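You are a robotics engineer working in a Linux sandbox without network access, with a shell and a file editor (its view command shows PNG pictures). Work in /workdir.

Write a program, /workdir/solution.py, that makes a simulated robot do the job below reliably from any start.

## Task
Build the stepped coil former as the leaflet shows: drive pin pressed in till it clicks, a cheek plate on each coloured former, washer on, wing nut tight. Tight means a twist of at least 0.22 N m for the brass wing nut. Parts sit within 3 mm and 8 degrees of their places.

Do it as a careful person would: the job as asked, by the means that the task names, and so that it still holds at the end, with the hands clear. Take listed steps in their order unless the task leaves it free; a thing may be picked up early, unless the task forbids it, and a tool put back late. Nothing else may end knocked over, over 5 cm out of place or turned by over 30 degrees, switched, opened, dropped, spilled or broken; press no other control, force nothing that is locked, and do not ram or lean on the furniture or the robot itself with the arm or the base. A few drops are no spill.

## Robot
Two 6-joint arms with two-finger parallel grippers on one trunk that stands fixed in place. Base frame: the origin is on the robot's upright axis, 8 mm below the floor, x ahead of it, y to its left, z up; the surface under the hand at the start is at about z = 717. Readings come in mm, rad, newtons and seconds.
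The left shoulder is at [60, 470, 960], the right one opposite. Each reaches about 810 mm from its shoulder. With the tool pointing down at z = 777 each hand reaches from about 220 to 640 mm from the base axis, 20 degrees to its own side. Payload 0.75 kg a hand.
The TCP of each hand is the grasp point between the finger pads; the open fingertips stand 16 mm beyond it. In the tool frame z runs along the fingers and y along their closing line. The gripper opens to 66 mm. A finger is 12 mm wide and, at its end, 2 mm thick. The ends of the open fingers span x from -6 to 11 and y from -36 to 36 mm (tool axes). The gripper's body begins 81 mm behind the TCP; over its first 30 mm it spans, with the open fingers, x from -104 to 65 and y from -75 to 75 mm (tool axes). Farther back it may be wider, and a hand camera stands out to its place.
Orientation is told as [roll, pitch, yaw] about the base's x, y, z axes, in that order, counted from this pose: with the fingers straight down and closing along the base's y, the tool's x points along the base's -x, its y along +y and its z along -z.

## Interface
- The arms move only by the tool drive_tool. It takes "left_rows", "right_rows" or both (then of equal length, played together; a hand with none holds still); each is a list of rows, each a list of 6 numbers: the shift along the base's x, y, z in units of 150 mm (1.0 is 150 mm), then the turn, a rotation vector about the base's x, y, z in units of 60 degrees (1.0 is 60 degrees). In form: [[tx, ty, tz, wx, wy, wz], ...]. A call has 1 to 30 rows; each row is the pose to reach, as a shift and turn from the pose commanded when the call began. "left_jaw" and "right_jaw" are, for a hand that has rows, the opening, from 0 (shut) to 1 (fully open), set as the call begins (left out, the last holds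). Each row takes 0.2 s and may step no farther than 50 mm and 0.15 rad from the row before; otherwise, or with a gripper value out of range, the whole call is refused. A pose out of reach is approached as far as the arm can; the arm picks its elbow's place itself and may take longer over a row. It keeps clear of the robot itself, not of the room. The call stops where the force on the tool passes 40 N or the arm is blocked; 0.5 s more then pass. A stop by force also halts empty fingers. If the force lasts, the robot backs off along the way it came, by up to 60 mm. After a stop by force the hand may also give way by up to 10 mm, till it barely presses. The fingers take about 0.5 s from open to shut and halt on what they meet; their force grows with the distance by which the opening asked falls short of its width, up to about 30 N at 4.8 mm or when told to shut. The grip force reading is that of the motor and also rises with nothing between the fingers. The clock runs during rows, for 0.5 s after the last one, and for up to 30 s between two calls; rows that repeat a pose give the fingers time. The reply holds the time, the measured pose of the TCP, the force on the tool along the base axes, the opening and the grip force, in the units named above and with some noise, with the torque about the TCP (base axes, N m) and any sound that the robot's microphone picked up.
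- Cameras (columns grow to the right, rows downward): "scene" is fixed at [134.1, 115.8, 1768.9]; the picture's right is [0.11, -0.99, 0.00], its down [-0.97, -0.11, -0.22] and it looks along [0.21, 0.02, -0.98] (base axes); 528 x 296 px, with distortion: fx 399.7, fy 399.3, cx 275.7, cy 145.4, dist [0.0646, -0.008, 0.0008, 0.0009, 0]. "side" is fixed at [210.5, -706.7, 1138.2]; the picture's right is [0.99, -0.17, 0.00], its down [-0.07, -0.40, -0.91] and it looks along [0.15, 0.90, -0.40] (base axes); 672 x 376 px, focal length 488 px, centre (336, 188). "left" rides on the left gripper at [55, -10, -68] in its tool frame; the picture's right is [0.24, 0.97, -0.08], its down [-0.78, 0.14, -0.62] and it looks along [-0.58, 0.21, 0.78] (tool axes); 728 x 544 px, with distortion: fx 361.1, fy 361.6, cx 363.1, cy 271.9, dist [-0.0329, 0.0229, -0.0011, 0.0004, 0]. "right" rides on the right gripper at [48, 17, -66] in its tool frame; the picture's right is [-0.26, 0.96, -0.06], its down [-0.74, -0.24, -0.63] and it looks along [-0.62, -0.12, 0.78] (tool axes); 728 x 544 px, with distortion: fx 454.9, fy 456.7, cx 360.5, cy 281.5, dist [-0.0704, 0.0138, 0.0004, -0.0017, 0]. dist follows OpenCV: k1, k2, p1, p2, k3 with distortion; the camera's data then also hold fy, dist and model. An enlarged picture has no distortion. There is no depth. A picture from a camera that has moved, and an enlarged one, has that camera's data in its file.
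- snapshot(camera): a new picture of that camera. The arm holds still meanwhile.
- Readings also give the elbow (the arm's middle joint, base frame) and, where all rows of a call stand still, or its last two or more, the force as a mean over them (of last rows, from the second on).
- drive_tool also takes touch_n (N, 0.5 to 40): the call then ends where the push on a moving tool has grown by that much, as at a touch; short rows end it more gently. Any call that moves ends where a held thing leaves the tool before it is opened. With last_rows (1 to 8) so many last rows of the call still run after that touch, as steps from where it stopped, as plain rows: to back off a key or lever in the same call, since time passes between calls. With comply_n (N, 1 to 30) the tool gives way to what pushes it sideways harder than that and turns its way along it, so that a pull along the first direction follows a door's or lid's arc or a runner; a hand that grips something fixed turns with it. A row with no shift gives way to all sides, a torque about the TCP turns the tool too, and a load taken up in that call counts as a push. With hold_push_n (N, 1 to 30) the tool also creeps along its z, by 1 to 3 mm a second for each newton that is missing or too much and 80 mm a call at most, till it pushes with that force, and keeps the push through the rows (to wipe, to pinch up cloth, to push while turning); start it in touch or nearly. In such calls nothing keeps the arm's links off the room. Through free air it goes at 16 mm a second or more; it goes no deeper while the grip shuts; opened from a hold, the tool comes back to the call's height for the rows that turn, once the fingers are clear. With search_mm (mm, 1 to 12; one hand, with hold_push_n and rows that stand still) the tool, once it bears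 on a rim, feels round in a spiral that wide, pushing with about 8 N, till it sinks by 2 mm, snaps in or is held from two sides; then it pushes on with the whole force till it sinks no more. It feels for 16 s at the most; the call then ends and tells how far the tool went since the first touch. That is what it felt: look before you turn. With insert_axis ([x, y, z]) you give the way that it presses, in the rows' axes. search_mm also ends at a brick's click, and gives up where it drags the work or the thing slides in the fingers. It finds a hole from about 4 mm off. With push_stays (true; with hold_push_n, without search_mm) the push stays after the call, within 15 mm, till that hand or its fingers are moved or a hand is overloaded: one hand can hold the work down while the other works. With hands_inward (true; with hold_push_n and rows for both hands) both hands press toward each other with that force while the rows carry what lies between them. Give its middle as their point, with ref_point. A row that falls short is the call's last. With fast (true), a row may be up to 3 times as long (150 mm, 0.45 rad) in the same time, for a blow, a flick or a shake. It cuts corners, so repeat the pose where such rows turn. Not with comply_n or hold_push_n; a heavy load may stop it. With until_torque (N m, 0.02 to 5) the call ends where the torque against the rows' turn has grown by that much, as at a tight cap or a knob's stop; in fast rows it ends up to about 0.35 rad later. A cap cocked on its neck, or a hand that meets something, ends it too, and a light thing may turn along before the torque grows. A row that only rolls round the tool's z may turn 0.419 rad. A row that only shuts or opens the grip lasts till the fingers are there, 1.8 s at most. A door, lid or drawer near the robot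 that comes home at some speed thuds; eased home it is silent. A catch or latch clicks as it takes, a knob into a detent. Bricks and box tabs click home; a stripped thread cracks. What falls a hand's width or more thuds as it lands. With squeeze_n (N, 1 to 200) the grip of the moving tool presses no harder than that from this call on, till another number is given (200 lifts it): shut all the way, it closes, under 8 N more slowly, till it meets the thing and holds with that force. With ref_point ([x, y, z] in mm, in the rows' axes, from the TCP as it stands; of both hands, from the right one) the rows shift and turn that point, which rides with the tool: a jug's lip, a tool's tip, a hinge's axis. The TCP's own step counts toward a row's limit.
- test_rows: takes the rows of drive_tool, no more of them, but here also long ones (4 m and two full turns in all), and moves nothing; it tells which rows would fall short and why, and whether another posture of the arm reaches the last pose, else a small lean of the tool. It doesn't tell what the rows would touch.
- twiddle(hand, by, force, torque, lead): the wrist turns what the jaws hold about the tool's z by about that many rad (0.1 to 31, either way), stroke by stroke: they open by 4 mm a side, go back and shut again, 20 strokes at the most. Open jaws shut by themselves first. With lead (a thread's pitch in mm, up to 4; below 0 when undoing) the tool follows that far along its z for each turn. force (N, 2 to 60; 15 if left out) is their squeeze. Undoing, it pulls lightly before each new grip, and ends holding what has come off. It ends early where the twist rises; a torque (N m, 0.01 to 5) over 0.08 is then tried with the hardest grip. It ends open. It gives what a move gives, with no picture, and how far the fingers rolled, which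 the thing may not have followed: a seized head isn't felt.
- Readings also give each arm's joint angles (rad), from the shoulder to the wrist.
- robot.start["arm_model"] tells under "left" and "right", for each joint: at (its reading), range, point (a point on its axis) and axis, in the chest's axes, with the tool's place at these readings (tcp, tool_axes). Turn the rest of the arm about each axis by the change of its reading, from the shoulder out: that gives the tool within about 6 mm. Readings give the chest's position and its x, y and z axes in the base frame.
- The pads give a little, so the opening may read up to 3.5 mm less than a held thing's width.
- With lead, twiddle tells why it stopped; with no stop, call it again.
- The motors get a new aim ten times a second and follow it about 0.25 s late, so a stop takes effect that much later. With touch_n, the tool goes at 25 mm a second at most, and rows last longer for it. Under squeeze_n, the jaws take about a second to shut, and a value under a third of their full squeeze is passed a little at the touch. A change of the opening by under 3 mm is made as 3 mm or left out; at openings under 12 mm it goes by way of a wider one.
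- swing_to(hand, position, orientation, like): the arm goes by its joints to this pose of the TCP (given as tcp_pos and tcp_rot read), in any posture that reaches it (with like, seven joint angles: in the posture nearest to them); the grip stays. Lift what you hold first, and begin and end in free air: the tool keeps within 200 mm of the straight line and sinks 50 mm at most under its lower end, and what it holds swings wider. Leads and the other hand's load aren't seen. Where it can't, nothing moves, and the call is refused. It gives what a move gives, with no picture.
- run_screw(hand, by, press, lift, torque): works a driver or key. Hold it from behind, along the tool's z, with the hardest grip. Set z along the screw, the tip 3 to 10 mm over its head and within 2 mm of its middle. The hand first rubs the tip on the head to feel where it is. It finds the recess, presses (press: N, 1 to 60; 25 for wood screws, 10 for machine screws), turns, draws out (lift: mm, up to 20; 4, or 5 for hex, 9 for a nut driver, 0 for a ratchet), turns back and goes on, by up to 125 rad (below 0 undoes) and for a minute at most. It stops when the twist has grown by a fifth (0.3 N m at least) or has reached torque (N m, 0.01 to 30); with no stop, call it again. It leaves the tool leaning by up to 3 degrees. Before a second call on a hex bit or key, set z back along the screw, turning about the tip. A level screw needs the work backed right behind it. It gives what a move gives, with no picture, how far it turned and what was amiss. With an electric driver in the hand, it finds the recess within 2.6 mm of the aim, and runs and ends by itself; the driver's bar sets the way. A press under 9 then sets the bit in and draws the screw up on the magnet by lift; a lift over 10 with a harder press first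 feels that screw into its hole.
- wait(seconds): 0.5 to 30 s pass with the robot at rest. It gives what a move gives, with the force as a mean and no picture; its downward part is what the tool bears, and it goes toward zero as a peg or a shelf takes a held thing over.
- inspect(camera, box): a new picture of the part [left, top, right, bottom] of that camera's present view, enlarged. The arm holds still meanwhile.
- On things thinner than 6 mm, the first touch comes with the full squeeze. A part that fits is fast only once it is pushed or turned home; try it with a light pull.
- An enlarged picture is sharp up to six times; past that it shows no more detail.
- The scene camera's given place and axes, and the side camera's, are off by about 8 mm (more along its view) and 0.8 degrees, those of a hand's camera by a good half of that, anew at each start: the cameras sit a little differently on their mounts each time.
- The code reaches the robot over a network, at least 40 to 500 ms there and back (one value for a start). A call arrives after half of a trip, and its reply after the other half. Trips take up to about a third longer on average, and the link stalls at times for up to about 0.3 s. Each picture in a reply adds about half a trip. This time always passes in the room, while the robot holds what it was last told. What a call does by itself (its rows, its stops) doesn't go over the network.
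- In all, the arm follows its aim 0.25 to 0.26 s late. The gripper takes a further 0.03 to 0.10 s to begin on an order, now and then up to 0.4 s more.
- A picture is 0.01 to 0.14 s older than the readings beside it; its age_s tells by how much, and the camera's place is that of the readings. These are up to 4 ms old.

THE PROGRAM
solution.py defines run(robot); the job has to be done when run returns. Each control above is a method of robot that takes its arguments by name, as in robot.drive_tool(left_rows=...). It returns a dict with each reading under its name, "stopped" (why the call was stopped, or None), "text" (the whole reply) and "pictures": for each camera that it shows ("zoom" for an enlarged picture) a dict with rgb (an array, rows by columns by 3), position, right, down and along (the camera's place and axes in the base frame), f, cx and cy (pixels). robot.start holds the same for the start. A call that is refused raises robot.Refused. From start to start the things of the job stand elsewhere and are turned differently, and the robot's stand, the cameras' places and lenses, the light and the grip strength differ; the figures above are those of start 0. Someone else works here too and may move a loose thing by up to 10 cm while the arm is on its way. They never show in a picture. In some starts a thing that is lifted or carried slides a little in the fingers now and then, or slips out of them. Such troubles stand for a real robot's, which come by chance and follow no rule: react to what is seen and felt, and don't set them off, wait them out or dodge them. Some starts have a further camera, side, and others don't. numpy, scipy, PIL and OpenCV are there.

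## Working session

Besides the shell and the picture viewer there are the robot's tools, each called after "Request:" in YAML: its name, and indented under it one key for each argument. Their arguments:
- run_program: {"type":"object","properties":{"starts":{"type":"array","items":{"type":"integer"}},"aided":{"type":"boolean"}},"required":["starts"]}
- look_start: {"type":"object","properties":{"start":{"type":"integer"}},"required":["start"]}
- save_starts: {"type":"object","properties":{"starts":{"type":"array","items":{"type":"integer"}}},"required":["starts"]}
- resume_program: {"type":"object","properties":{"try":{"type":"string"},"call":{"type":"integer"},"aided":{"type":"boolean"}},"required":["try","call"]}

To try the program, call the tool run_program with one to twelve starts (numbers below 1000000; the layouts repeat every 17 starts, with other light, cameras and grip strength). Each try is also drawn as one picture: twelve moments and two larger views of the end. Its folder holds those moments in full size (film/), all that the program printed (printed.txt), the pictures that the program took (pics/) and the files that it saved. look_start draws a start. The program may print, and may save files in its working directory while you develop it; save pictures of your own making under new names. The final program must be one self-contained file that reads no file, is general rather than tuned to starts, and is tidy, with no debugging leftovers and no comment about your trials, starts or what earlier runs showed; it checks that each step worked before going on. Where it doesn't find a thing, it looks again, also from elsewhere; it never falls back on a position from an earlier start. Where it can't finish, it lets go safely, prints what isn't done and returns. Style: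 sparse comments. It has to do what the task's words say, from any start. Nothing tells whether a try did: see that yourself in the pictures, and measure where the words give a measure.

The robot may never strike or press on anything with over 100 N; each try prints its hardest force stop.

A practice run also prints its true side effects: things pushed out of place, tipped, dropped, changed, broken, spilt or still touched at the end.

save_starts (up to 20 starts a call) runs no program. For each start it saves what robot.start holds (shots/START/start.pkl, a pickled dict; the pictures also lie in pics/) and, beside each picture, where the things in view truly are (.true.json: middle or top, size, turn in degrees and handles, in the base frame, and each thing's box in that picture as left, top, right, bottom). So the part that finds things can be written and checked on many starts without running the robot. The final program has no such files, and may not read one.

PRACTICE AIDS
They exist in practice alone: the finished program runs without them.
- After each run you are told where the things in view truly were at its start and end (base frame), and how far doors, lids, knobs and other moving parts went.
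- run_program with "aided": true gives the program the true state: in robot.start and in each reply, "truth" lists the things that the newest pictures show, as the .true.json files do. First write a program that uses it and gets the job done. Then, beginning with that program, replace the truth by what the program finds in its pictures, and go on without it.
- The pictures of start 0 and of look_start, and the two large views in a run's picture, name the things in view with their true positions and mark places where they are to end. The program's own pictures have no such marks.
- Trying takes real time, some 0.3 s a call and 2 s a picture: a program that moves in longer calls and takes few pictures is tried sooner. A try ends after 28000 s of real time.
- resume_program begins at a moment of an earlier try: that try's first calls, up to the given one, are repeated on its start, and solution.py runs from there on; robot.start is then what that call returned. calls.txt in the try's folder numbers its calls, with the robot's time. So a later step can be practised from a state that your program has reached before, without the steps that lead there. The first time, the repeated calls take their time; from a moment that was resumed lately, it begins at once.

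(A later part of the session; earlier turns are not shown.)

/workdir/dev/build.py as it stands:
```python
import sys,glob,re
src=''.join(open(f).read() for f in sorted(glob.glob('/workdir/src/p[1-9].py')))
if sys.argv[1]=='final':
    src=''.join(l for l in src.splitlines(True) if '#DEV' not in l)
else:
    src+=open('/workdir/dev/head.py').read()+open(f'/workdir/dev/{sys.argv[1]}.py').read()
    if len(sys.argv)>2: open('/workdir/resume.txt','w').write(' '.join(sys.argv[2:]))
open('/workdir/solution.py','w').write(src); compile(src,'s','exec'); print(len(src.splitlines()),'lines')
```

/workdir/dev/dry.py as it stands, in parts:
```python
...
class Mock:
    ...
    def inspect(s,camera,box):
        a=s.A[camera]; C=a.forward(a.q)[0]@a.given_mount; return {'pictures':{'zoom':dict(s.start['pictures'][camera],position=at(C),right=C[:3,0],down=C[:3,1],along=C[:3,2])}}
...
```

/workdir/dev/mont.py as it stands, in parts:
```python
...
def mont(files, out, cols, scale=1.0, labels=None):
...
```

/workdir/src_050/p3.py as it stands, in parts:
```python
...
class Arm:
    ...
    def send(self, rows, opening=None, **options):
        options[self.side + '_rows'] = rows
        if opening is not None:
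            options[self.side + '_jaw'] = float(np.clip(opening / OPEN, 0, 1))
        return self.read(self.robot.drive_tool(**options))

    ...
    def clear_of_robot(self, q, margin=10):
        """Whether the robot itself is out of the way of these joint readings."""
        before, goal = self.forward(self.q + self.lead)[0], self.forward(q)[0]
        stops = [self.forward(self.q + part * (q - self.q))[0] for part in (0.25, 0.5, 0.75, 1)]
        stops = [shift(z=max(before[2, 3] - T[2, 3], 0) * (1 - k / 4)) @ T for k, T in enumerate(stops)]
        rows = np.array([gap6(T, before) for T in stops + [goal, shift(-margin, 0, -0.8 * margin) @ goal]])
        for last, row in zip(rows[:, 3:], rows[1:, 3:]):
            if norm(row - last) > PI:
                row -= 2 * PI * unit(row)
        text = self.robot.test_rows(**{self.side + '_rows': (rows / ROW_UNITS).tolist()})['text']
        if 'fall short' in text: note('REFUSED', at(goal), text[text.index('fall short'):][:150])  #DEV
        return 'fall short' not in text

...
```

```bash
cd /workdir && awk '{print $1,$2,$4}' runs/053_start103/calls.txt | sed -n 44,170p | sed 's/drive_tool/d/;s/inspect/I/;s/test_rows/t/' | tr '\n' ';'; ls runs/053_start103/pics | grep png | head -60 | tr '\n' ' '; cat dev/mont.py
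```

```text
44 99.8 d;45 99.8 I;46 133.0 d;47 133.1 I;48 136.4 d;49 136.4 I;50 139.7 d;51 139.8 I;52 147.5 d;53 147.6 I;54 150.8 d;55 150.9 I;56 154.1 d;57 154.2 I;58 165.0 d;59 165.1 I;60 171.2 d;61 174.0 d;62 174.0 I;63 177.3 d;64 177.3 I;65 193.3 d;66 193.4 t;67 199.4 d;68 200.6 d;69 201.8 d;70 201.8 I;71 204.1 d;72 204.1 I;73 205.6 d;74 206.8 d;75 207.7 d;76 208.7 d;77 210.3 d;78 211.6 d;79 213.2 d;80 216.0 d;81 220.8 d;82 222.2 d;83 223.6 d;84 228.6 d;85 234.7 d;86 235.8 d;87 241.3 d;88 241.3 I;89 244.6 d;90 244.7 I;91 248.1 d;92 248.2 I;93 251.4 t;94 257.0 d;95 257.1 I;96 259.3 d;97 259.4 I;98 260.9 d;99 261.8 d;100 262.8 d;101 263.8 d;102 265.6 d;103 266.5 d;104 267.5 d;105 268.9 d;106 270.6 d;107 270.7 I;108 273.8 d;109 279.9 d;110 284.2 d;111 285.6 d;112 285.7 I;113 287.6 d;114 289.0 d;115 295.0 d;116 296.0 d;117 296.1 I;118 296.2 I;119 303.2 d;120 304.2 d;121 305.2 d;122 306.2 d;123 307.9 d;124 313.6 d;125 314.9 d;126 316.3 d;127 317.7 d;128 319.5 d;129 321.0 d;130 321.1 I;131 321.2 I;132 323.3 d;133 324.2 d;134 325.2 d;135 327.2 d;136 332.8 d;137 334.2 d;138 335.6 d;139 337.0 d;140 338.8 d;141 340.1 d;142 340.2 I;143 340.3 I;144 347.8 d;145 348.8 d;146 349.7 d;147 350.9 d;148 351.9 d;149 352.9 d;150 355.2 d;151 361.1 d;152 362.4 d;153 363.8 d;154 365.2 d;155 366.6 d;156 367.9 d;157 369.9 d;158 370.9 d;159 377.0 d;160 382.4 d;161 388.5 d;162 392.9 d;163 392.9 I;164 399.1 d;165 405.1 d;166 409.6 d;167 409.7 I;168 416.3 d;169 416.4 I;170 421.7 d;000_left.png 000_right.png 000_scene.png 000_side.png 004_zoom.png 006_zoom.png 009_zoom.png 012_zoom.png 016_zoom.png 018_zoom.png 021_zoom.png 024_zoom.png 026_zoom.png 030_zoom.png 034_zoom.png 037_zoom.png 039_zoom.png 042_zoom.png 046_zoom.png 049_zoom.png 051_zoom.png 054_zoom.png 056_zoom.png 059_zoom.png 062_zoom.png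 064_zoom.png 066_zoom.png 069_zoom.png 071_zoom.png 073_zoom.png 076_zoom.png 080_zoom.png 082_zoom.png 089_zoom.png 092_zoom.png 1000_zoom.png 1002_zoom.png 1004_zoom.png 1007_zoom.png 1009_zoom.png 1011_zoom.png 1013_zoom.png 1015_zoom.png 1017_zoom.png 1020_zoom.png 1022_zoom.png 1024_zoom.png 1027_zoom.png 1029_zoom.png 1031_zoom.png 1033_zoom.png 1035_zoom.png 1037_zoom.png 1039_zoom.png 1041_zoom.png 1043_zoom.png 1045_zoom.png 1047_zoom.png 1049_zoom.png 1051_zoom.png import sys, cv2, numpy as np
def mont(files, out, cols, scale=1.0, labels=None):
    ims=[cv2.imread(f) if isinstance(f,str) else f for f in files]
    ims=[cv2.resize(i,None,fx=scale,fy=scale,interpolation=cv2.INTER_AREA if scale<1 else cv2.INTER_CUBIC) for i in ims]
    h=max(i.shape[0] for i in ims); w=max(i.shape[1] for i in ims)
    rows=(len(ims)+cols-1)//cols
    M=np.zeros((rows*h,cols*w,3),np.uint8)
    for k,i in enumerate(ims):
        r,c=divmod(k,cols); M[r*h:r*h+i.shape[0],c*w:c*w+i.shape[1]]=i
        lab=labels[k] if labels else (files[k] if isinstance(files[k],str) else str(k))
        cv2.putText(M,lab[-32:],(c*w+3,r*h+14),0,0.45,(0,255,255),1)
    cv2.imwrite(out,M)
if __name__=='__main__':
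    mont(sys.argv[4:],sys.argv[1],int(sys.argv[2]),float(sys.argv[3]))
```

View /workdir/runs/053_start103/film.png

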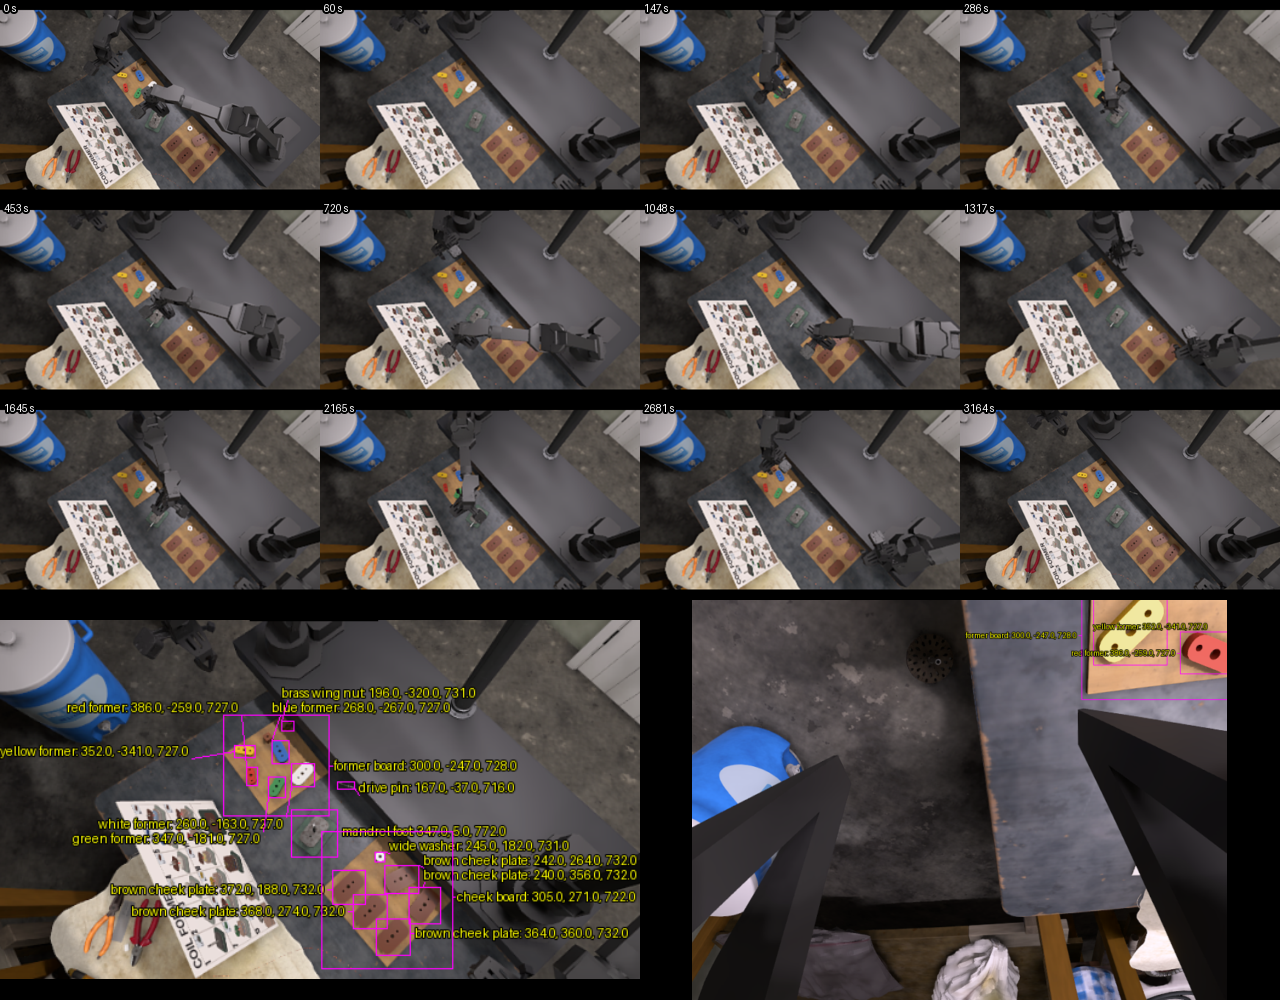

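```bash
cd /workdir/dev && cat > byc.py <<'EOF'
import sys,glob,re
from mont import mont
d=f'/workdir/runs/{sys.argv[1]}'
calls=[int(l.split()[0]) for l in open(d+'/calls.txt') if 'inspect' in l]
files=sorted(glob.glob(d+'/pics/*_zoom.png'),key=lambda f:int(f.split('/')[-1].split('_')[0]))
print(len(calls),len(files))
a,b=map(int,sys.argv[2].split('-'))
L=[(c,f) for c,f in zip(calls,files) if a<=c<=b][:20]; print([(c,f.split('/')[-1]) for c,f in L])
cols=1 if len(L)<2 else 2 if len(L)<5 else 3 if len(L)<10 else 4 if len(L)<13 else 5
mont([f for _,f in L],'/workdir/v/m1.png',cols,min(1,1500/728/cols),[str(c) for c,_ in L])
EOF
python3 byc.py 053_start103 97-143
```

```text
407 407
[(97, '121_zoom.png'), (107, '132_zoom.png'), (112, '138_zoom.png'), (117, '143_zoom.png'), (118, '144_zoom.png'), (130, '158_zoom.png'), (131, '159_zoom.png'), (142, '171_zoom.png'), (143, '172_zoom.png')]
```

View /workdir/v/m1.png

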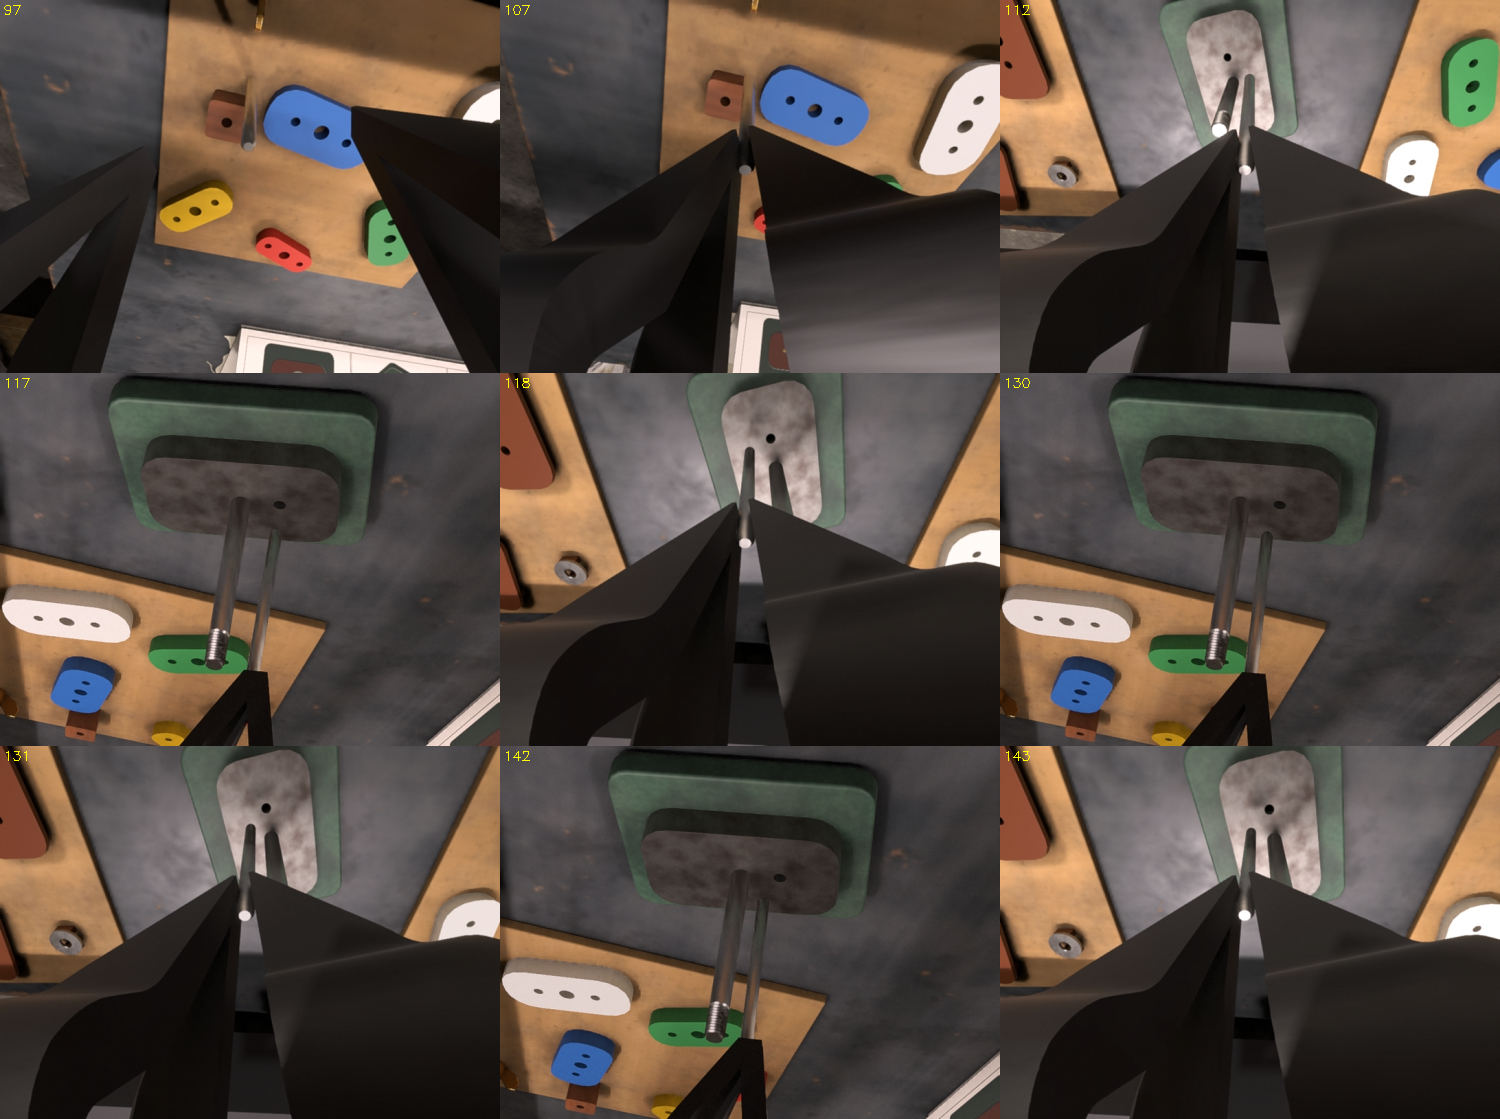

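```bash
cd /workdir && cat dev/e15.py && python3 dev/build.py e15
```

```text
def main(j):
    try:
        if not j.things: j.survey(); checkpoint(j, 'survey')
        j.persist(j.every('pin')[0], 4); note('DONE'); print('DONE')
    finally: j.withdraw()
1980 lines
```

Request:
run_program:
  starts: [103,66,65]
  aided: true

```text
start 103: the program ran to its end; ended at 474 s after 190 calls; force stops 0; side effects: none; picture: runs/054_start103/film.png
truly, at the start (base frame, mm): mandrel foot middle [371.0, 20.0, 772.0], turned 25.0 degrees; white former middle [260.0, -163.0, 727.0], turned 10.0 degrees; brown cheek plate middle [364.0, 360.0, 732.0], turned 3.0 degrees; blue former middle [268.0, -267.0, 727.0], turned 78.0 degrees; brown cheek plate middle [368.0, 274.0, 732.0], turned 3.0 degrees; green former middle [347.0, -181.0, 727.0], turned 23.0 degrees; brown cheek plate middle [372.0, 188.0, 732.0], turned 3.0 degrees; yellow former middle [352.0, -341.0, 727.0], turned 130.0 degrees; brown cheek plate middle [240.0, 356.0, 732.0], turned 10.0 degrees; red former middle [386.0, -259.0, 727.0], turned 63.0 degrees; brown cheek plate middle [242.0, 264.0, 732.0], turned 167.0 degrees; wide washer middle [245.0, 182.0, 731.0], turned 111.0 degrees; drive pin middle [247.0, -316.0, 765.0], turned 88.0 degrees; brass wing nut middle [196.0, -320.0, 731.0], turned -179.0 degrees; former board middle [300.0, -247.0, 728.0], turned -92.0 degrees; coil former leaflet middle [648.0, -65.0, 847.0], turned -93.0 degrees
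truly, at the end (base frame, mm): mandrel foot middle [346.0, 5.0, 772.0], turned 12.0 degrees; white former middle [260.0, -163.0, 727.0], turned 10.0 degrees; brown cheek plate middle [364.0, 360.0, 732.0], turned 3.0 degrees; blue former middle [268.0, -267.0, 727.0], turned 78.0 degrees; brown cheek plate middle [368.0, 274.0, 732.0], turned 3.0 degrees; green former middle [347.0, -181.0, 727.0], turned 23.0 degrees; brown cheek plate middle [372.0, 188.0, 732.0], turned 3.0 degrees; yellow former middle [352.0, -341.0, 727.0], turned 130.0 degrees; brown cheek plate middle [240.0, 356.0, 732.0], turned 10.0 degrees; red former middle [386.0, -259.0, 727.0], turned 63.0 degrees; brown cheek plate middle [242.0, 264.0, 732.0], turned 167.0 degrees; wide washer middle [245.0, 182.0, 731.0], turned 111.0 degrees; drive pin middle [364.0, 9.0, 772.0], turned -148.0 degrees; brass wing nut middle [196.0, -320.0, 731.0], turned -179.0 degrees; cheek board middle [305.0, 271.0, 722.0], turned -87.0 degrees; former board middle [300.0, -247.0, 728.0], turned -92.0 degrees
DONE

start 66: the program ran to its end; ended at 332 s after 133 calls; force stops 0; side effects: none; picture: runs/054_start66/film.png
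truly, at the start (base frame, mm): mandrel foot middle [471.0, 150.0, 775.0], turned -22.0 degrees; white former middle [303.0, 21.0, 726.0], turned -48.0 degrees; brown cheek plate middle [413.0, 533.0, 731.0], turned 0.0 degrees; blue former middle [426.0, 4.0, 726.0], turned -92.0 degrees; brown cheek plate middle [413.0, 444.0, 731.0], turned 0.0 degrees; green former middle [310.0, -69.0, 726.0], turned -54.0 degrees; brown cheek plate middle [413.0, 355.0, 731.0], turned 0.0 degrees; yellow former middle [380.0, -123.0, 726.0], turned -154.0 degrees; brown cheek plate middle [289.0, 536.0, 731.0], turned -168.0 degrees; red former middle [411.0, -67.0, 726.0], turned 142.0 degrees; brown cheek plate middle [289.0, 443.0, 731.0], turned 15.0 degrees; wide washer middle [284.0, 355.0, 731.0], turned -94.0 degrees; drive pin middle [327.0, -153.0, 767.0], turned -134.0 degrees; brass wing nut middle [358.0, -179.0, 731.0], turned 0.0 degrees; former board middle [358.0, -66.0, 727.0], turned -91.0 degrees; cheek board middle [350.0, 444.0, 721.0], turned -90.0 degrees
truly, at the end (base frame, mm): mandrel foot middle [471.0, 150.0, 775.0], turned -22.0 degrees; white former middle [303.0, 21.0, 726.0], turned -48.0 degrees; brown cheek plate middle [413.0, 533.0, 731.0], turned 0.0 degrees; blue former middle [426.0, 4.0, 726.0], turned -92.0 degrees; brown cheek plate middle [413.0, 444.0, 731.0], turned 0.0 degrees; green former middle [310.0, -69.0, 726.0], turned -54.0 degrees; brown cheek plate middle [413.0, 355.0, 731.0], turned 0.0 degrees; yellow former middle [380.0, -123.0, 726.0], turned -154.0 degrees; brown cheek plate middle [289.0, 536.0, 731.0], turned -168.0 degrees; red former middle [411.0, -67.0, 726.0], turned 142.0 degrees; brown cheek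 plate middle [289.0, 443.0, 731.0], turned 15.0 degrees; wide washer middle [284.0, 355.0, 731.0], turned -94.0 degrees; drive pin middle [489.0, 142.0, 775.0], turned -159.0 degrees; brass wing nut middle [358.0, -179.0, 731.0], turned 0.0 degrees; cheek board middle [350.0, 444.0, 721.0], turned -90.0 degrees; copper wire middle [625.0, 569.0, 721.0]
DONE

start 65: the program ran to its end; ended at 379 s after 159 calls; force stops 0; side effects: none; picture: runs/054_start65/film.png
truly, at the start (base frame, mm): mandrel foot middle [340.0, 129.0, 762.0], turned 4.0 degrees; white former middle [361.0, -6.0, 716.0], turned 139.0 degrees; brown cheek plate middle [357.0, 493.0, 721.0], turned 2.0 degrees; blue former middle [260.0, -25.0, 716.0], turned 55.0 degrees; brown cheek plate middle [360.0, 405.0, 721.0], turned 2.0 degrees; green former middle [287.0, -240.0, 714.0], turned 81.0 degrees; brown cheek plate middle [364.0, 316.0, 721.0], turned 2.0 degrees; yellow former middle [356.0, -238.0, 709.0], turned -175.0 degrees; brown cheek plate middle [241.0, 489.0, 721.0], turned -18.0 degrees; red former middle [346.0, -72.0, 716.0], turned -171.0 degrees; brown cheek plate middle [241.0, 402.0, 721.0], turned 167.0 degrees; wide washer middle [243.0, 312.0, 720.0], turned 73.0 degrees; drive pin middle [293.0, -194.0, 754.0], turned -105.0 degrees; brass wing nut middle [236.0, -197.0, 721.0], turned 82.0 degrees; former board middle [319.0, -97.0, 717.0], turned -88.0 degrees; cheek board middle [300.0, 403.0, 711.0], turned -88.0 degrees
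truly, at the end (base frame, mm): mandrel foot middle [294.0, 90.0, 762.0], turned -5.0 degrees; white former middle [361.0, -6.0, 716.0], turned 139.0 degrees; brown cheek plate middle [357.0, 493.0, 721.0], turned 2.0 degrees; blue former middle [260.0, -25.0, 716.0], turned 55.0 degrees; brown cheek plate middle [360.0, 405.0, 721.0], turned 2.0 degrees; green former middle [287.0, -240.0, 714.0], turned 81.0 degrees; brown cheek plate middle [364.0, 316.0, 721.0], turned 2.0 degrees; yellow former middle [356.0, -238.0, 709.0], turned -175.0 degrees; brown cheek plate middle [241.0, 489.0, 721.0], turned -18.0 degrees; red former middle [346.0, -72.0, 716.0], turned -171.0 degrees; brown cheek plate middle [241.0, 402.0, 721.0], turned 167.0 degrees; wide washer middle [243.0, 312.0, 720.0], turned 73.0 degrees; drive pin middle [312.0, 88.0, 762.0], turned 180.0 degrees; brass wing nut middle [236.0, -196.0, 721.0], turned 82.0 degrees; cheek board middle [300.0, 403.0, 711.0], turned -88.0 degrees; copper wire middle [570.0, 544.0, 712.0]
DONE
```

```bash
cd /workdir && cp final_052.py solution.py; for s in 103 66 65; do echo == $s; grep -v -e settle -e ' cal ' -e drag -e 'table' runs/054_start$s/notes.txt | cut -c1-130 | sed -n '/plan pin/,$p' | head -70; done
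```

```text
== 103
76 plan pin 1.015 right tilt -0.0 19.561 0 10
78 refresh pin 0.588 1.0 [-0.85 -0.48 -0.39  0.04  0.02 -0.1 ]
80 refresh pin 0.55 1.0 [-0.5   1.1  -0.8  -0.07 -0.06 -0.29]
85 at grip [ 0.15  0.26 -0.42]
86 width 4.3 5.561
88 held pin 0.89 0.689 [ 2.88 -0.04 -0.02 -0.01 -0.01 -0.  ] w 4.3
93 held pin 1.0 0.679 [ 0.11 -0.04  0.   -0.01 -0.03 -0.  ] w 4.3
93 refresh mandrel 0.935 0.715 [-0.03 -0.3   1.06 -0.07  0.1  -0.01]
98 witness 0.839 0.93 [-0.04  0.45 -0.85 -0.02 -0.09 -0.12] 0.075
99 held pin 0.952 0.692 [-0.12 -0.01  0.36 -0.    0.01  0.  ] w 4.3
106    offered [-0.76 -2.   -0.65] [2.  2.6 7.3]
108    push 5 [ 0.66  0.46 -5.71]
109    push 7 [ 0.55  0.63 -8.71]
110    push 9 [ 0.44 -0.32 -9.94]
112 witness 0.814 0.827 [-0.31 -0.18 -1.31 -0.11 -0.01 -0.27] -0.161
113 held pin 0.915 0.689 [ 1.18 -0.04  8.19 -0.01  1.54 -0.  ] w 4.3
113 TRY pin 0 [ 0.12 -0.31  3.29] [-0.75  0.6  -9.6 ] [-2.4 -2.7 -2.8]
114 home pin [-0.72  0.53 -9.37] -12.975
126 refresh mandrel 0.956 0.813 [-0.2   0.37 -0.18  0.   -0.07 -0.11]
126 pin top 0.981 1.0 [ 0.72 -0.46  3.35]
130 press 4 [ 0.91 -0.85  4.03] [ 2.6 -3.5  7.7]
131 press 6 [ 0.79 -0.65  3.97] [ 4.2 -5.5  9.1]
132 press 10 [ 0.6  -0.44  3.94] [ 0.3 -0.5 10.7]
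133 press 14 [ 0.81 -0.34  3.85] [ 2.4 -2.9 14.1]
134 press 18 [0.43 0.27 1.54] [ 2.5 -3.2 15.8]
135 SOUND snap
135 press 22 [ 0.72 -0.14 -0.23] [-0.2  1.1 23.6]
146 refresh mandrel 0.921 0.814 [ 0.06  0.03  0.26 -0.05 -0.01  0.34]
146 pin top 0.975 1.0 [ 0.13  1.62 -0.92]
156 straight [-0.29  0.33 -8.74] 4.3
167 refresh mandrel 0.954 0.808 [ 0.1  -0.11  0.41  0.02  0.03 -0.23]
167 pin top 0.963 1.0 [0.51 0.72 1.07]
176 straight [-0.34  0.77 -9.4 ] 4.3
187 refresh mandrel 0.921 0.808 [-0.03  0.1  -0.1   0.04  0.01 -0.02]
187 pin top 0.988 1.0 [0.5  0.69 0.87]
187 DONE
190 END t 474.0 cpu 152.524
== 66
52 plan pin 3.571 left tilt -0.63 19.972 0 10
55 refresh pin 0.784 0.637 [ 0.56 -0.68 -1.23 -0.    0.02 -0.09]
57 refresh pin 0.745 0.738 [ 0.04 -0.14  0.24  0.02 -0.07  0.24]
60 at grip [ 0.11 -0.09  0.57]
61 width 4.5 5.972
63 held pin 0.733 0.421 [ 0.9   0.   -0.02  0.02  1.22  0.01] w 4.5
67 held pin 0.936 0.439 [-0.85 -0.01 -0.   -0.01 -1.4  -0.  ] w 4.5
67 refresh mandrel 0.916 0.459 [ 0.13  0.01  0.45 -0.07  0.02  0.03]
72 witness 0.874 1.0 [-0.39  0.02 -0.21  0.1  -0.12  0.02] -0.553
73 held pin 0.855 0.713 [-0.94 -0.04  0.41 -0.02 -0.28 -0.  ] w 4.5
80    offered [-0.04  1.07 -4.07] [-0.9  0.8  2.2]
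82    push 5 [-0.    0.25 -7.31]
83    push 7 [ 0.18 -0.51 -9.44]
84    push 9 [ 0.26  0.27 -9.95]
86 witness 0.865 0.826 [-0.69 -0.    0.03  0.08 -0.07  0.07] -0.436
87 held pin 0.767 0.657 [ 0.09  0.05  8.98  0.02 -0.03  0.  ] w 4.8
87 TRY pin 0 [ 0.05 -0.92  2.51] [ 0.03 -0.26 -9.57] [-0.8  1.5 -1.8]
88 home pin [-0.11 -0.38 -9.59] -13.936
97 refresh mandrel 0.905 0.856 [-0.41  0.34 -0.61  0.06  0.07 -0.03]
97 pin top 0.887 1.0 [-0.56 -0.04  4.64]
105 press 4 [-1.79  0.39  5.1 ] [-5.3  4.1  7.3]
106 press 6 [ 1.31 -1.59  5.05] [ 4.4 -4.3 10.8]
107 press 10 [ 0.91 -1.29  4.95] [ 3.4 -1.7 11.2]
108 press 14 [ 0.11 -0.9   4.37] [ 2.4 -2.3 14.8]
109 press 18 [-0.49 -0.29  3.6 ] [-1.4  0.4 17.9]
110 SOUND snap
110 press 22 [-0.79  0.11 -0.36] [ 2.5 -2.3 19.9]
117 refresh mandrel 0.94 0.856 [ 0.09 -0.09 -0.16 -0.02 -0.   -0.  ]
117 pin top 0.931 1.0 [-1.04 -0.32  0.41]
125 straight [-0.22 -0.07 -7.3 ] 4.8
132 refresh mandrel 0.901 0.856 [-0.17  0.11  0.27  0.04 -0.02 -0.02]
132 pin top 0.887 1.0 [-0.17 -0.16 -0.82]
132 DONE
133 END t 331.9 cpu 164.529
== 65
76 plan pin 3.166 right tilt -0.5 19.55 0 10
79 refresh pin 0.982 0.713 [-0.37 -0.21 -0.41 -0.02 -0.01 -0.06]
81 refresh pin 0.983 0.787 [-0.5   0.08 -0.47 -0.05 -0.01 -0.54]
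86 at grip [0.81 0.47 1.64]
87 width 4.0 5.55
89 held pin 0.905 0.692 [-1.09  0.05 -0.01  0.03 -0.56  0.  ] w 4.0
93 held pin 0.892 0.692 [-0.14 -0.02  0.   -0.01  0.03 -0.  ] w 4.0
93 refresh mandrel 0.913 0.778 [-0.15 -0.4  -0.01  0.07  0.01  0.16]
98 witness 0.865 1.0 [ 0.21  1.92  1.27 -0.28  0.17 -0.2 ] -0.588
99 held pin 0.849 0.71 [-0.67  0.03  0.45  0.01  0.22 -0.  ] w 4.0
106    offered [-0.55 -0.37 -2.43] [0.9 2.4 2.1]
108    push 5 [-0.03  0.25 -7.14]
109    push 7 [ 0.22 -0.1  -7.93]
110    push 9 [ 0.14  0.59 -8.64]
112 witness 0.88 0.918 [ 0.24  1.81  1.21 -0.2   0.21 -0.22] -0.694
113 held pin 0.787 0.664 [ 0.47 -0.07  9.27 -0.03  0.85  0.  ] w 4.2
113 TRY pin 0 [ 0.64 -0.2   3.96] [-0.93  0.55 -8.54] [-0.5 -0.8 -1.2]
114 home pin [-0.1  -0.27 -8.62] -12.95
123 refresh mandrel 0.942 0.974 [ 0.14  0.41 -0.1  -0.14  0.07 -0.16]
123 pin top 0.906 1.0 [ 0.61 -0.2   3.28]
126 press 4 [ 0.35 -0.31  4.89] [-0.9  1.2  8.9]
127 press 6 [ 0.3  -0.1   5.14] [ 2.1 -2.5  8. ]
128 press 10 [-0.07  1.72  4.82] [0.1 0.6 6.9]
129 press 14 [0.29 0.29 4.54] [ 1.7 -1.7 13.8]
130 press 18 [-0.79  1.35  1.9 ] [ 1.4 -2.3 14.4]
131 SOUND snap
131 press 22 [-0.75  0.84  0.06] [ 1.1 -2.2 20. ]
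139 refresh mandrel 0.945 0.984 [-0.04  0.11  0.34 -0.08  0.01  0.03]
139 pin top 0.925 1.0 [-1.7   2.4  -0.17]
149 straight [ 0.18 -0.41 -7.13] 3.8
157 refresh mandrel 0.909 0.974 [ 0.06 -0.25 -0.45  0.11 -0.02  0.1 ]
157 pin top 0.912 1.0 [ 0.16 -0.74 -0.38]
157 DONE
159 END t 379.0 cpu 165.223
```

```bash
cd /workdir && cat > solution.py <<'EOF'
import numpy as np
def run(robot):
    s = robot.start
    print({k: s[k] for k in ('right_tcp_pos', 'right_tcp_rot', 'right_force', 'right_width', 'stopped') if k in s})
    p = robot.snapshot(camera='left'); c = p['pictures']['left']
    print([t for t in p.get('truth') or [] if 'pin' in t['name'] or 'mandrel' in t['name']])
    d = np.array([360, 8, 765]) - c['position']; u = [c['cx'] + c['f'] * d @ c['right'] / (d @ c['along']), c['cy'] + c['f'] * d @ c['down'] / (d @ c['along'])]
    robot.inspect(camera='left', box=[int(u[0] - 90), max(int(u[1] - 68), 0), int(u[0] + 90), int(u[1] + 68)])
    robot.inspect(camera='right', box=[180, 20, 540, 290])
EOF
```

```text
(no output)
```

Request:
resume_program:
  try: "053_start103"
  call: 127
  aided: true

```text
start 103: the program ran to its end; ended at 318 s after 3 calls; force stops 0; side effects: former pin is still touched; picture: runs/055_start103/film.png
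truly, at the start (base frame, mm): mandrel foot middle [371.0, 20.0, 772.0], turned 25.0 degrees; white former middle [260.0, -163.0, 727.0], turned 10.0 degrees; brown cheek plate middle [364.0, 360.0, 732.0], turned 3.0 degrees; blue former middle [268.0, -267.0, 727.0], turned 78.0 degrees; brown cheek plate middle [368.0, 274.0, 732.0], turned 3.0 degrees; green former middle [347.0, -181.0, 727.0], turned 23.0 degrees; brown cheek plate middle [372.0, 188.0, 732.0], turned 3.0 degrees; yellow former middle [352.0, -341.0, 727.0], turned 130.0 degrees; brown cheek plate middle [240.0, 356.0, 732.0], turned 10.0 degrees; red former middle [386.0, -259.0, 727.0], turned 63.0 degrees; brown cheek plate middle [242.0, 264.0, 732.0], turned 167.0 degrees; wide washer middle [245.0, 182.0, 731.0], turned 111.0 degrees; drive pin middle [247.0, -316.0, 765.0], turned 88.0 degrees; brass wing nut middle [196.0, -320.0, 731.0], turned -179.0 degrees; former board middle [300.0, -247.0, 728.0], turned -92.0 degrees; coil former leaflet middle [648.0, -65.0, 847.0], turned -93.0 degrees
truly, at the end (base frame, mm): mandrel foot middle [347.0, 5.0, 772.0], turned 13.0 degrees; white former middle [260.0, -163.0, 727.0], turned 10.0 degrees; brown cheek plate middle [364.0, 360.0, 732.0], turned 3.0 degrees; blue former middle [268.0, -267.0, 727.0], turned 78.0 degrees; brown cheek plate middle [368.0, 274.0, 732.0], turned 3.0 degrees; green former middle [347.0, -181.0, 727.0], turned 23.0 degrees; brown cheek plate middle [372.0, 188.0, 732.0], turned 3.0 degrees; yellow former middle [352.0, -341.0, 727.0], turned 130.0 degrees; brown cheek plate middle [240.0, 356.0, 732.0], turned 10.0 degrees; red former middle [386.0, -259.0, 727.0], turned 63.0 degrees; brown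 cheek plate middle [242.0, 264.0, 732.0], turned 167.0 degrees; wide washer middle [245.0, 182.0, 731.0], turned 111.0 degrees; drive pin middle [364.0, 8.0, 785.0], turned -96.0 degrees; brass wing nut middle [196.0, -320.0, 731.0], turned -179.0 degrees; cheek board middle [305.0, 271.0, 722.0], turned -87.0 degrees; former board middle [300.0, -247.0, 728.0], turned -92.0 degrees
{'right_tcp_pos': [359.8, 11.7, 832.5], 'right_tcp_rot': [-0.057, -0.026, -3.016], 'right_force': [0.9, -1.4, 12.9], 'right_width': 4.3, 'stopped': None}
[{'name': 'mandrel foot', 'centre': [347.0, 5.0, 772.0], 'size': [121.0, 93.0, 116.0], 'yaw': 13.0, 'tilt': 0, 'foot_top_z': [714.0, 830.0]}, {'name': 'drive pin', 'centre': [364.0, 8.0, 785.0], 'size': [6.0, 6.0, 87.0], 'yaw': -96.0, 'tilt': 2, 'foot_top_z': [742.0, 829.0]}]
```

Request:
resume_program:
  try: "053_start103"
  call: 154
  aided: true

```text
start 103: the program ran to its end; ended at 366 s after 3 calls; force stops 0; side effects: former pin is still touched; picture: runs/056_start103/film.png
truly, at the start (base frame, mm): mandrel foot middle [371.0, 20.0, 772.0], turned 25.0 degrees; white former middle [260.0, -163.0, 727.0], turned 10.0 degrees; brown cheek plate middle [364.0, 360.0, 732.0], turned 3.0 degrees; blue former middle [268.0, -267.0, 727.0], turned 78.0 degrees; brown cheek plate middle [368.0, 274.0, 732.0], turned 3.0 degrees; green former middle [347.0, -181.0, 727.0], turned 23.0 degrees; brown cheek plate middle [372.0, 188.0, 732.0], turned 3.0 degrees; yellow former middle [352.0, -341.0, 727.0], turned 130.0 degrees; brown cheek plate middle [240.0, 356.0, 732.0], turned 10.0 degrees; red former middle [386.0, -259.0, 727.0], turned 63.0 degrees; brown cheek plate middle [242.0, 264.0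, 732.0], turned 167.0 degrees; wide washer middle [245.0, 182.0, 731.0], turned 111.0 degrees; drive pin middle [247.0, -316.0, 765.0], turned 88.0 degrees; brass wing nut middle [196.0, -320.0, 731.0], turned -179.0 degrees; former board middle [300.0, -247.0, 728.0], turned -92.0 degrees; coil former leaflet middle [648.0, -65.0, 847.0], turned -93.0 degrees
truly, at the end (base frame, mm): mandrel foot middle [347.0, 5.0, 772.0], turned 13.0 degrees; white former middle [260.0, -163.0, 727.0], turned 10.0 degrees; brown cheek plate middle [364.0, 360.0, 732.0], turned 3.0 degrees; blue former middle [268.0, -267.0, 727.0], turned 78.0 degrees; brown cheek plate middle [368.0, 274.0, 732.0], turned 3.0 degrees; green former middle [347.0, -181.0, 727.0], turned 23.0 degrees; brown cheek plate middle [372.0, 188.0, 732.0], turned 3.0 degrees; yellow former middle [352.0, -341.0, 727.0], turned 130.0 degrees; red former middle [386.0, -259.0, 727.0], turned 63.0 degrees; brown cheek plate middle [242.0, 264.0, 732.0], turned 167.0 degrees; wide washer middle [245.0, 182.0, 731.0], turned 111.0 degrees; drive pin middle [364.0, 8.0, 785.0], turned -91.0 degrees; brass wing nut middle [196.0, -320.0, 731.0], turned -179.0 degrees; cheek board middle [305.0, 271.0, 722.0], turned -87.0 degrees; former board middle [300.0, -247.0, 728.0], turned -92.0 degrees; coil former leaflet middle [648.0, -65.0, 847.0], turned -93.0 degrees
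{'right_tcp_pos': [359.7, 11.2, 831.9], 'right_tcp_rot': [-0.064, 0.028, -3.021], 'right_force': [-1.1, -4.8, 13.9], 'right_width': 4.3, 'stopped': None}
[{'name': 'mandrel foot', 'centre': [347.0, 5.0, 772.0], 'size': [121.0, 93.0, 116.0], 'yaw': 13.0, 'tilt': 0, 'foot_top_z': [714.0, 830.0]}, {'name': 'drive pin', 'centre': [364.0, 8.0, 785.0], 'size': [6.0, 6.0, 87.0], 'yaw': -91.0, 'tilt': 1, 'foot_top_z': [742.0, 829.0]}]
```

Request:
resume_program:
  try: "053_start103"
  call: 156
  aided: true

```text
start 103: the program ran to its end; ended at 368 s after 3 calls; force stops 0; side effects: the hand isn't clear of former foot; picture: runs/057_start103/film.png
truly, at the start (base frame, mm): mandrel foot middle [371.0, 20.0, 772.0], turned 25.0 degrees; white former middle [260.0, -163.0, 727.0], turned 10.0 degrees; brown cheek plate middle [364.0, 360.0, 732.0], turned 3.0 degrees; blue former middle [268.0, -267.0, 727.0], turned 78.0 degrees; brown cheek plate middle [368.0, 274.0, 732.0], turned 3.0 degrees; green former middle [347.0, -181.0, 727.0], turned 23.0 degrees; brown cheek plate middle [372.0, 188.0, 732.0], turned 3.0 degrees; yellow former middle [352.0, -341.0, 727.0], turned 130.0 degrees; brown cheek plate middle [240.0, 356.0, 732.0], turned 10.0 degrees; red former middle [386.0, -259.0, 727.0], turned 63.0 degrees; brown cheek plate middle [242.0, 264.0, 732.0], turned 167.0 degrees; wide washer middle [245.0, 182.0, 731.0], turned 111.0 degrees; drive pin middle [247.0, -316.0, 765.0], turned 88.0 degrees; brass wing nut middle [196.0, -320.0, 731.0], turned -179.0 degrees; former board middle [300.0, -247.0, 728.0], turned -92.0 degrees; coil former leaflet middle [648.0, -65.0, 847.0], turned -93.0 degrees
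truly, at the end (base frame, mm): mandrel foot middle [347.0, 5.0, 772.0], turned 13.0 degrees; white former middle [260.0, -163.0, 727.0], turned 10.0 degrees; brown cheek plate middle [364.0, 360.0, 732.0], turned 3.0 degrees; blue former middle [268.0, -267.0, 727.0], turned 78.0 degrees; brown cheek plate middle [368.0, 274.0, 732.0], turned 3.0 degrees; green former middle [347.0, -181.0, 727.0], turned 23.0 degrees; brown cheek plate middle [372.0, 188.0, 732.0], turned 3.0 degrees; yellow former middle [352.0, -341.0, 727.0], turned 130.0 degrees; red former middle [386.0, -259.0, 727.0], turned 63.0 degrees; brown cheek plate middle [242.0, 264.0, 732.0], turned 167.0 degrees; wide washer middle [245.0, 182.0, 731.0], turned 111.0 degrees; drive pin middle [410.0, 28.0, 735.0], turned 110.0 degrees; brass wing nut middle [196.0, -320.0, 731.0], turned -179.0 degrees; cheek board middle [305.0, 271.0, 722.0], turned -87.0 degrees; former board middle [300.0, -247.0, 728.0], turned -92.0 degrees; coil former leaflet middle [648.0, -65.0, 847.0], turned -93.0 degrees
{'right_tcp_pos': [359.0, 11.8, 832.3], 'right_tcp_rot': [-0.066, 0.023, -3.023], 'right_force': [1.8, 3.3, 0.3], 'right_width': 12.1, 'stopped': None}
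[{'name': 'mandrel foot', 'centre': [347.0, 5.0, 772.0], 'size': [121.0, 93.0, 116.0], 'yaw': 13.0, 'tilt': 0, 'foot_top_z': [714.0, 830.0]}, {'name': 'drive pin', 'centre': [410.0, 28.0, 735.0], 'size': [6.0, 6.0, 87.0], 'yaw': 110.0, 'tilt': 117, 'foot_top_z': [712.0, 757.0]}]
```

```bash
cd /workdir && cp solution.py dev/peek.py && cp final_052.py solution.py && python3 dev/mont.py v/m1.png 2 0.8 $(ls runs/05[567]_start103/pics/*zoom.png)
```

```text
(no output)
```

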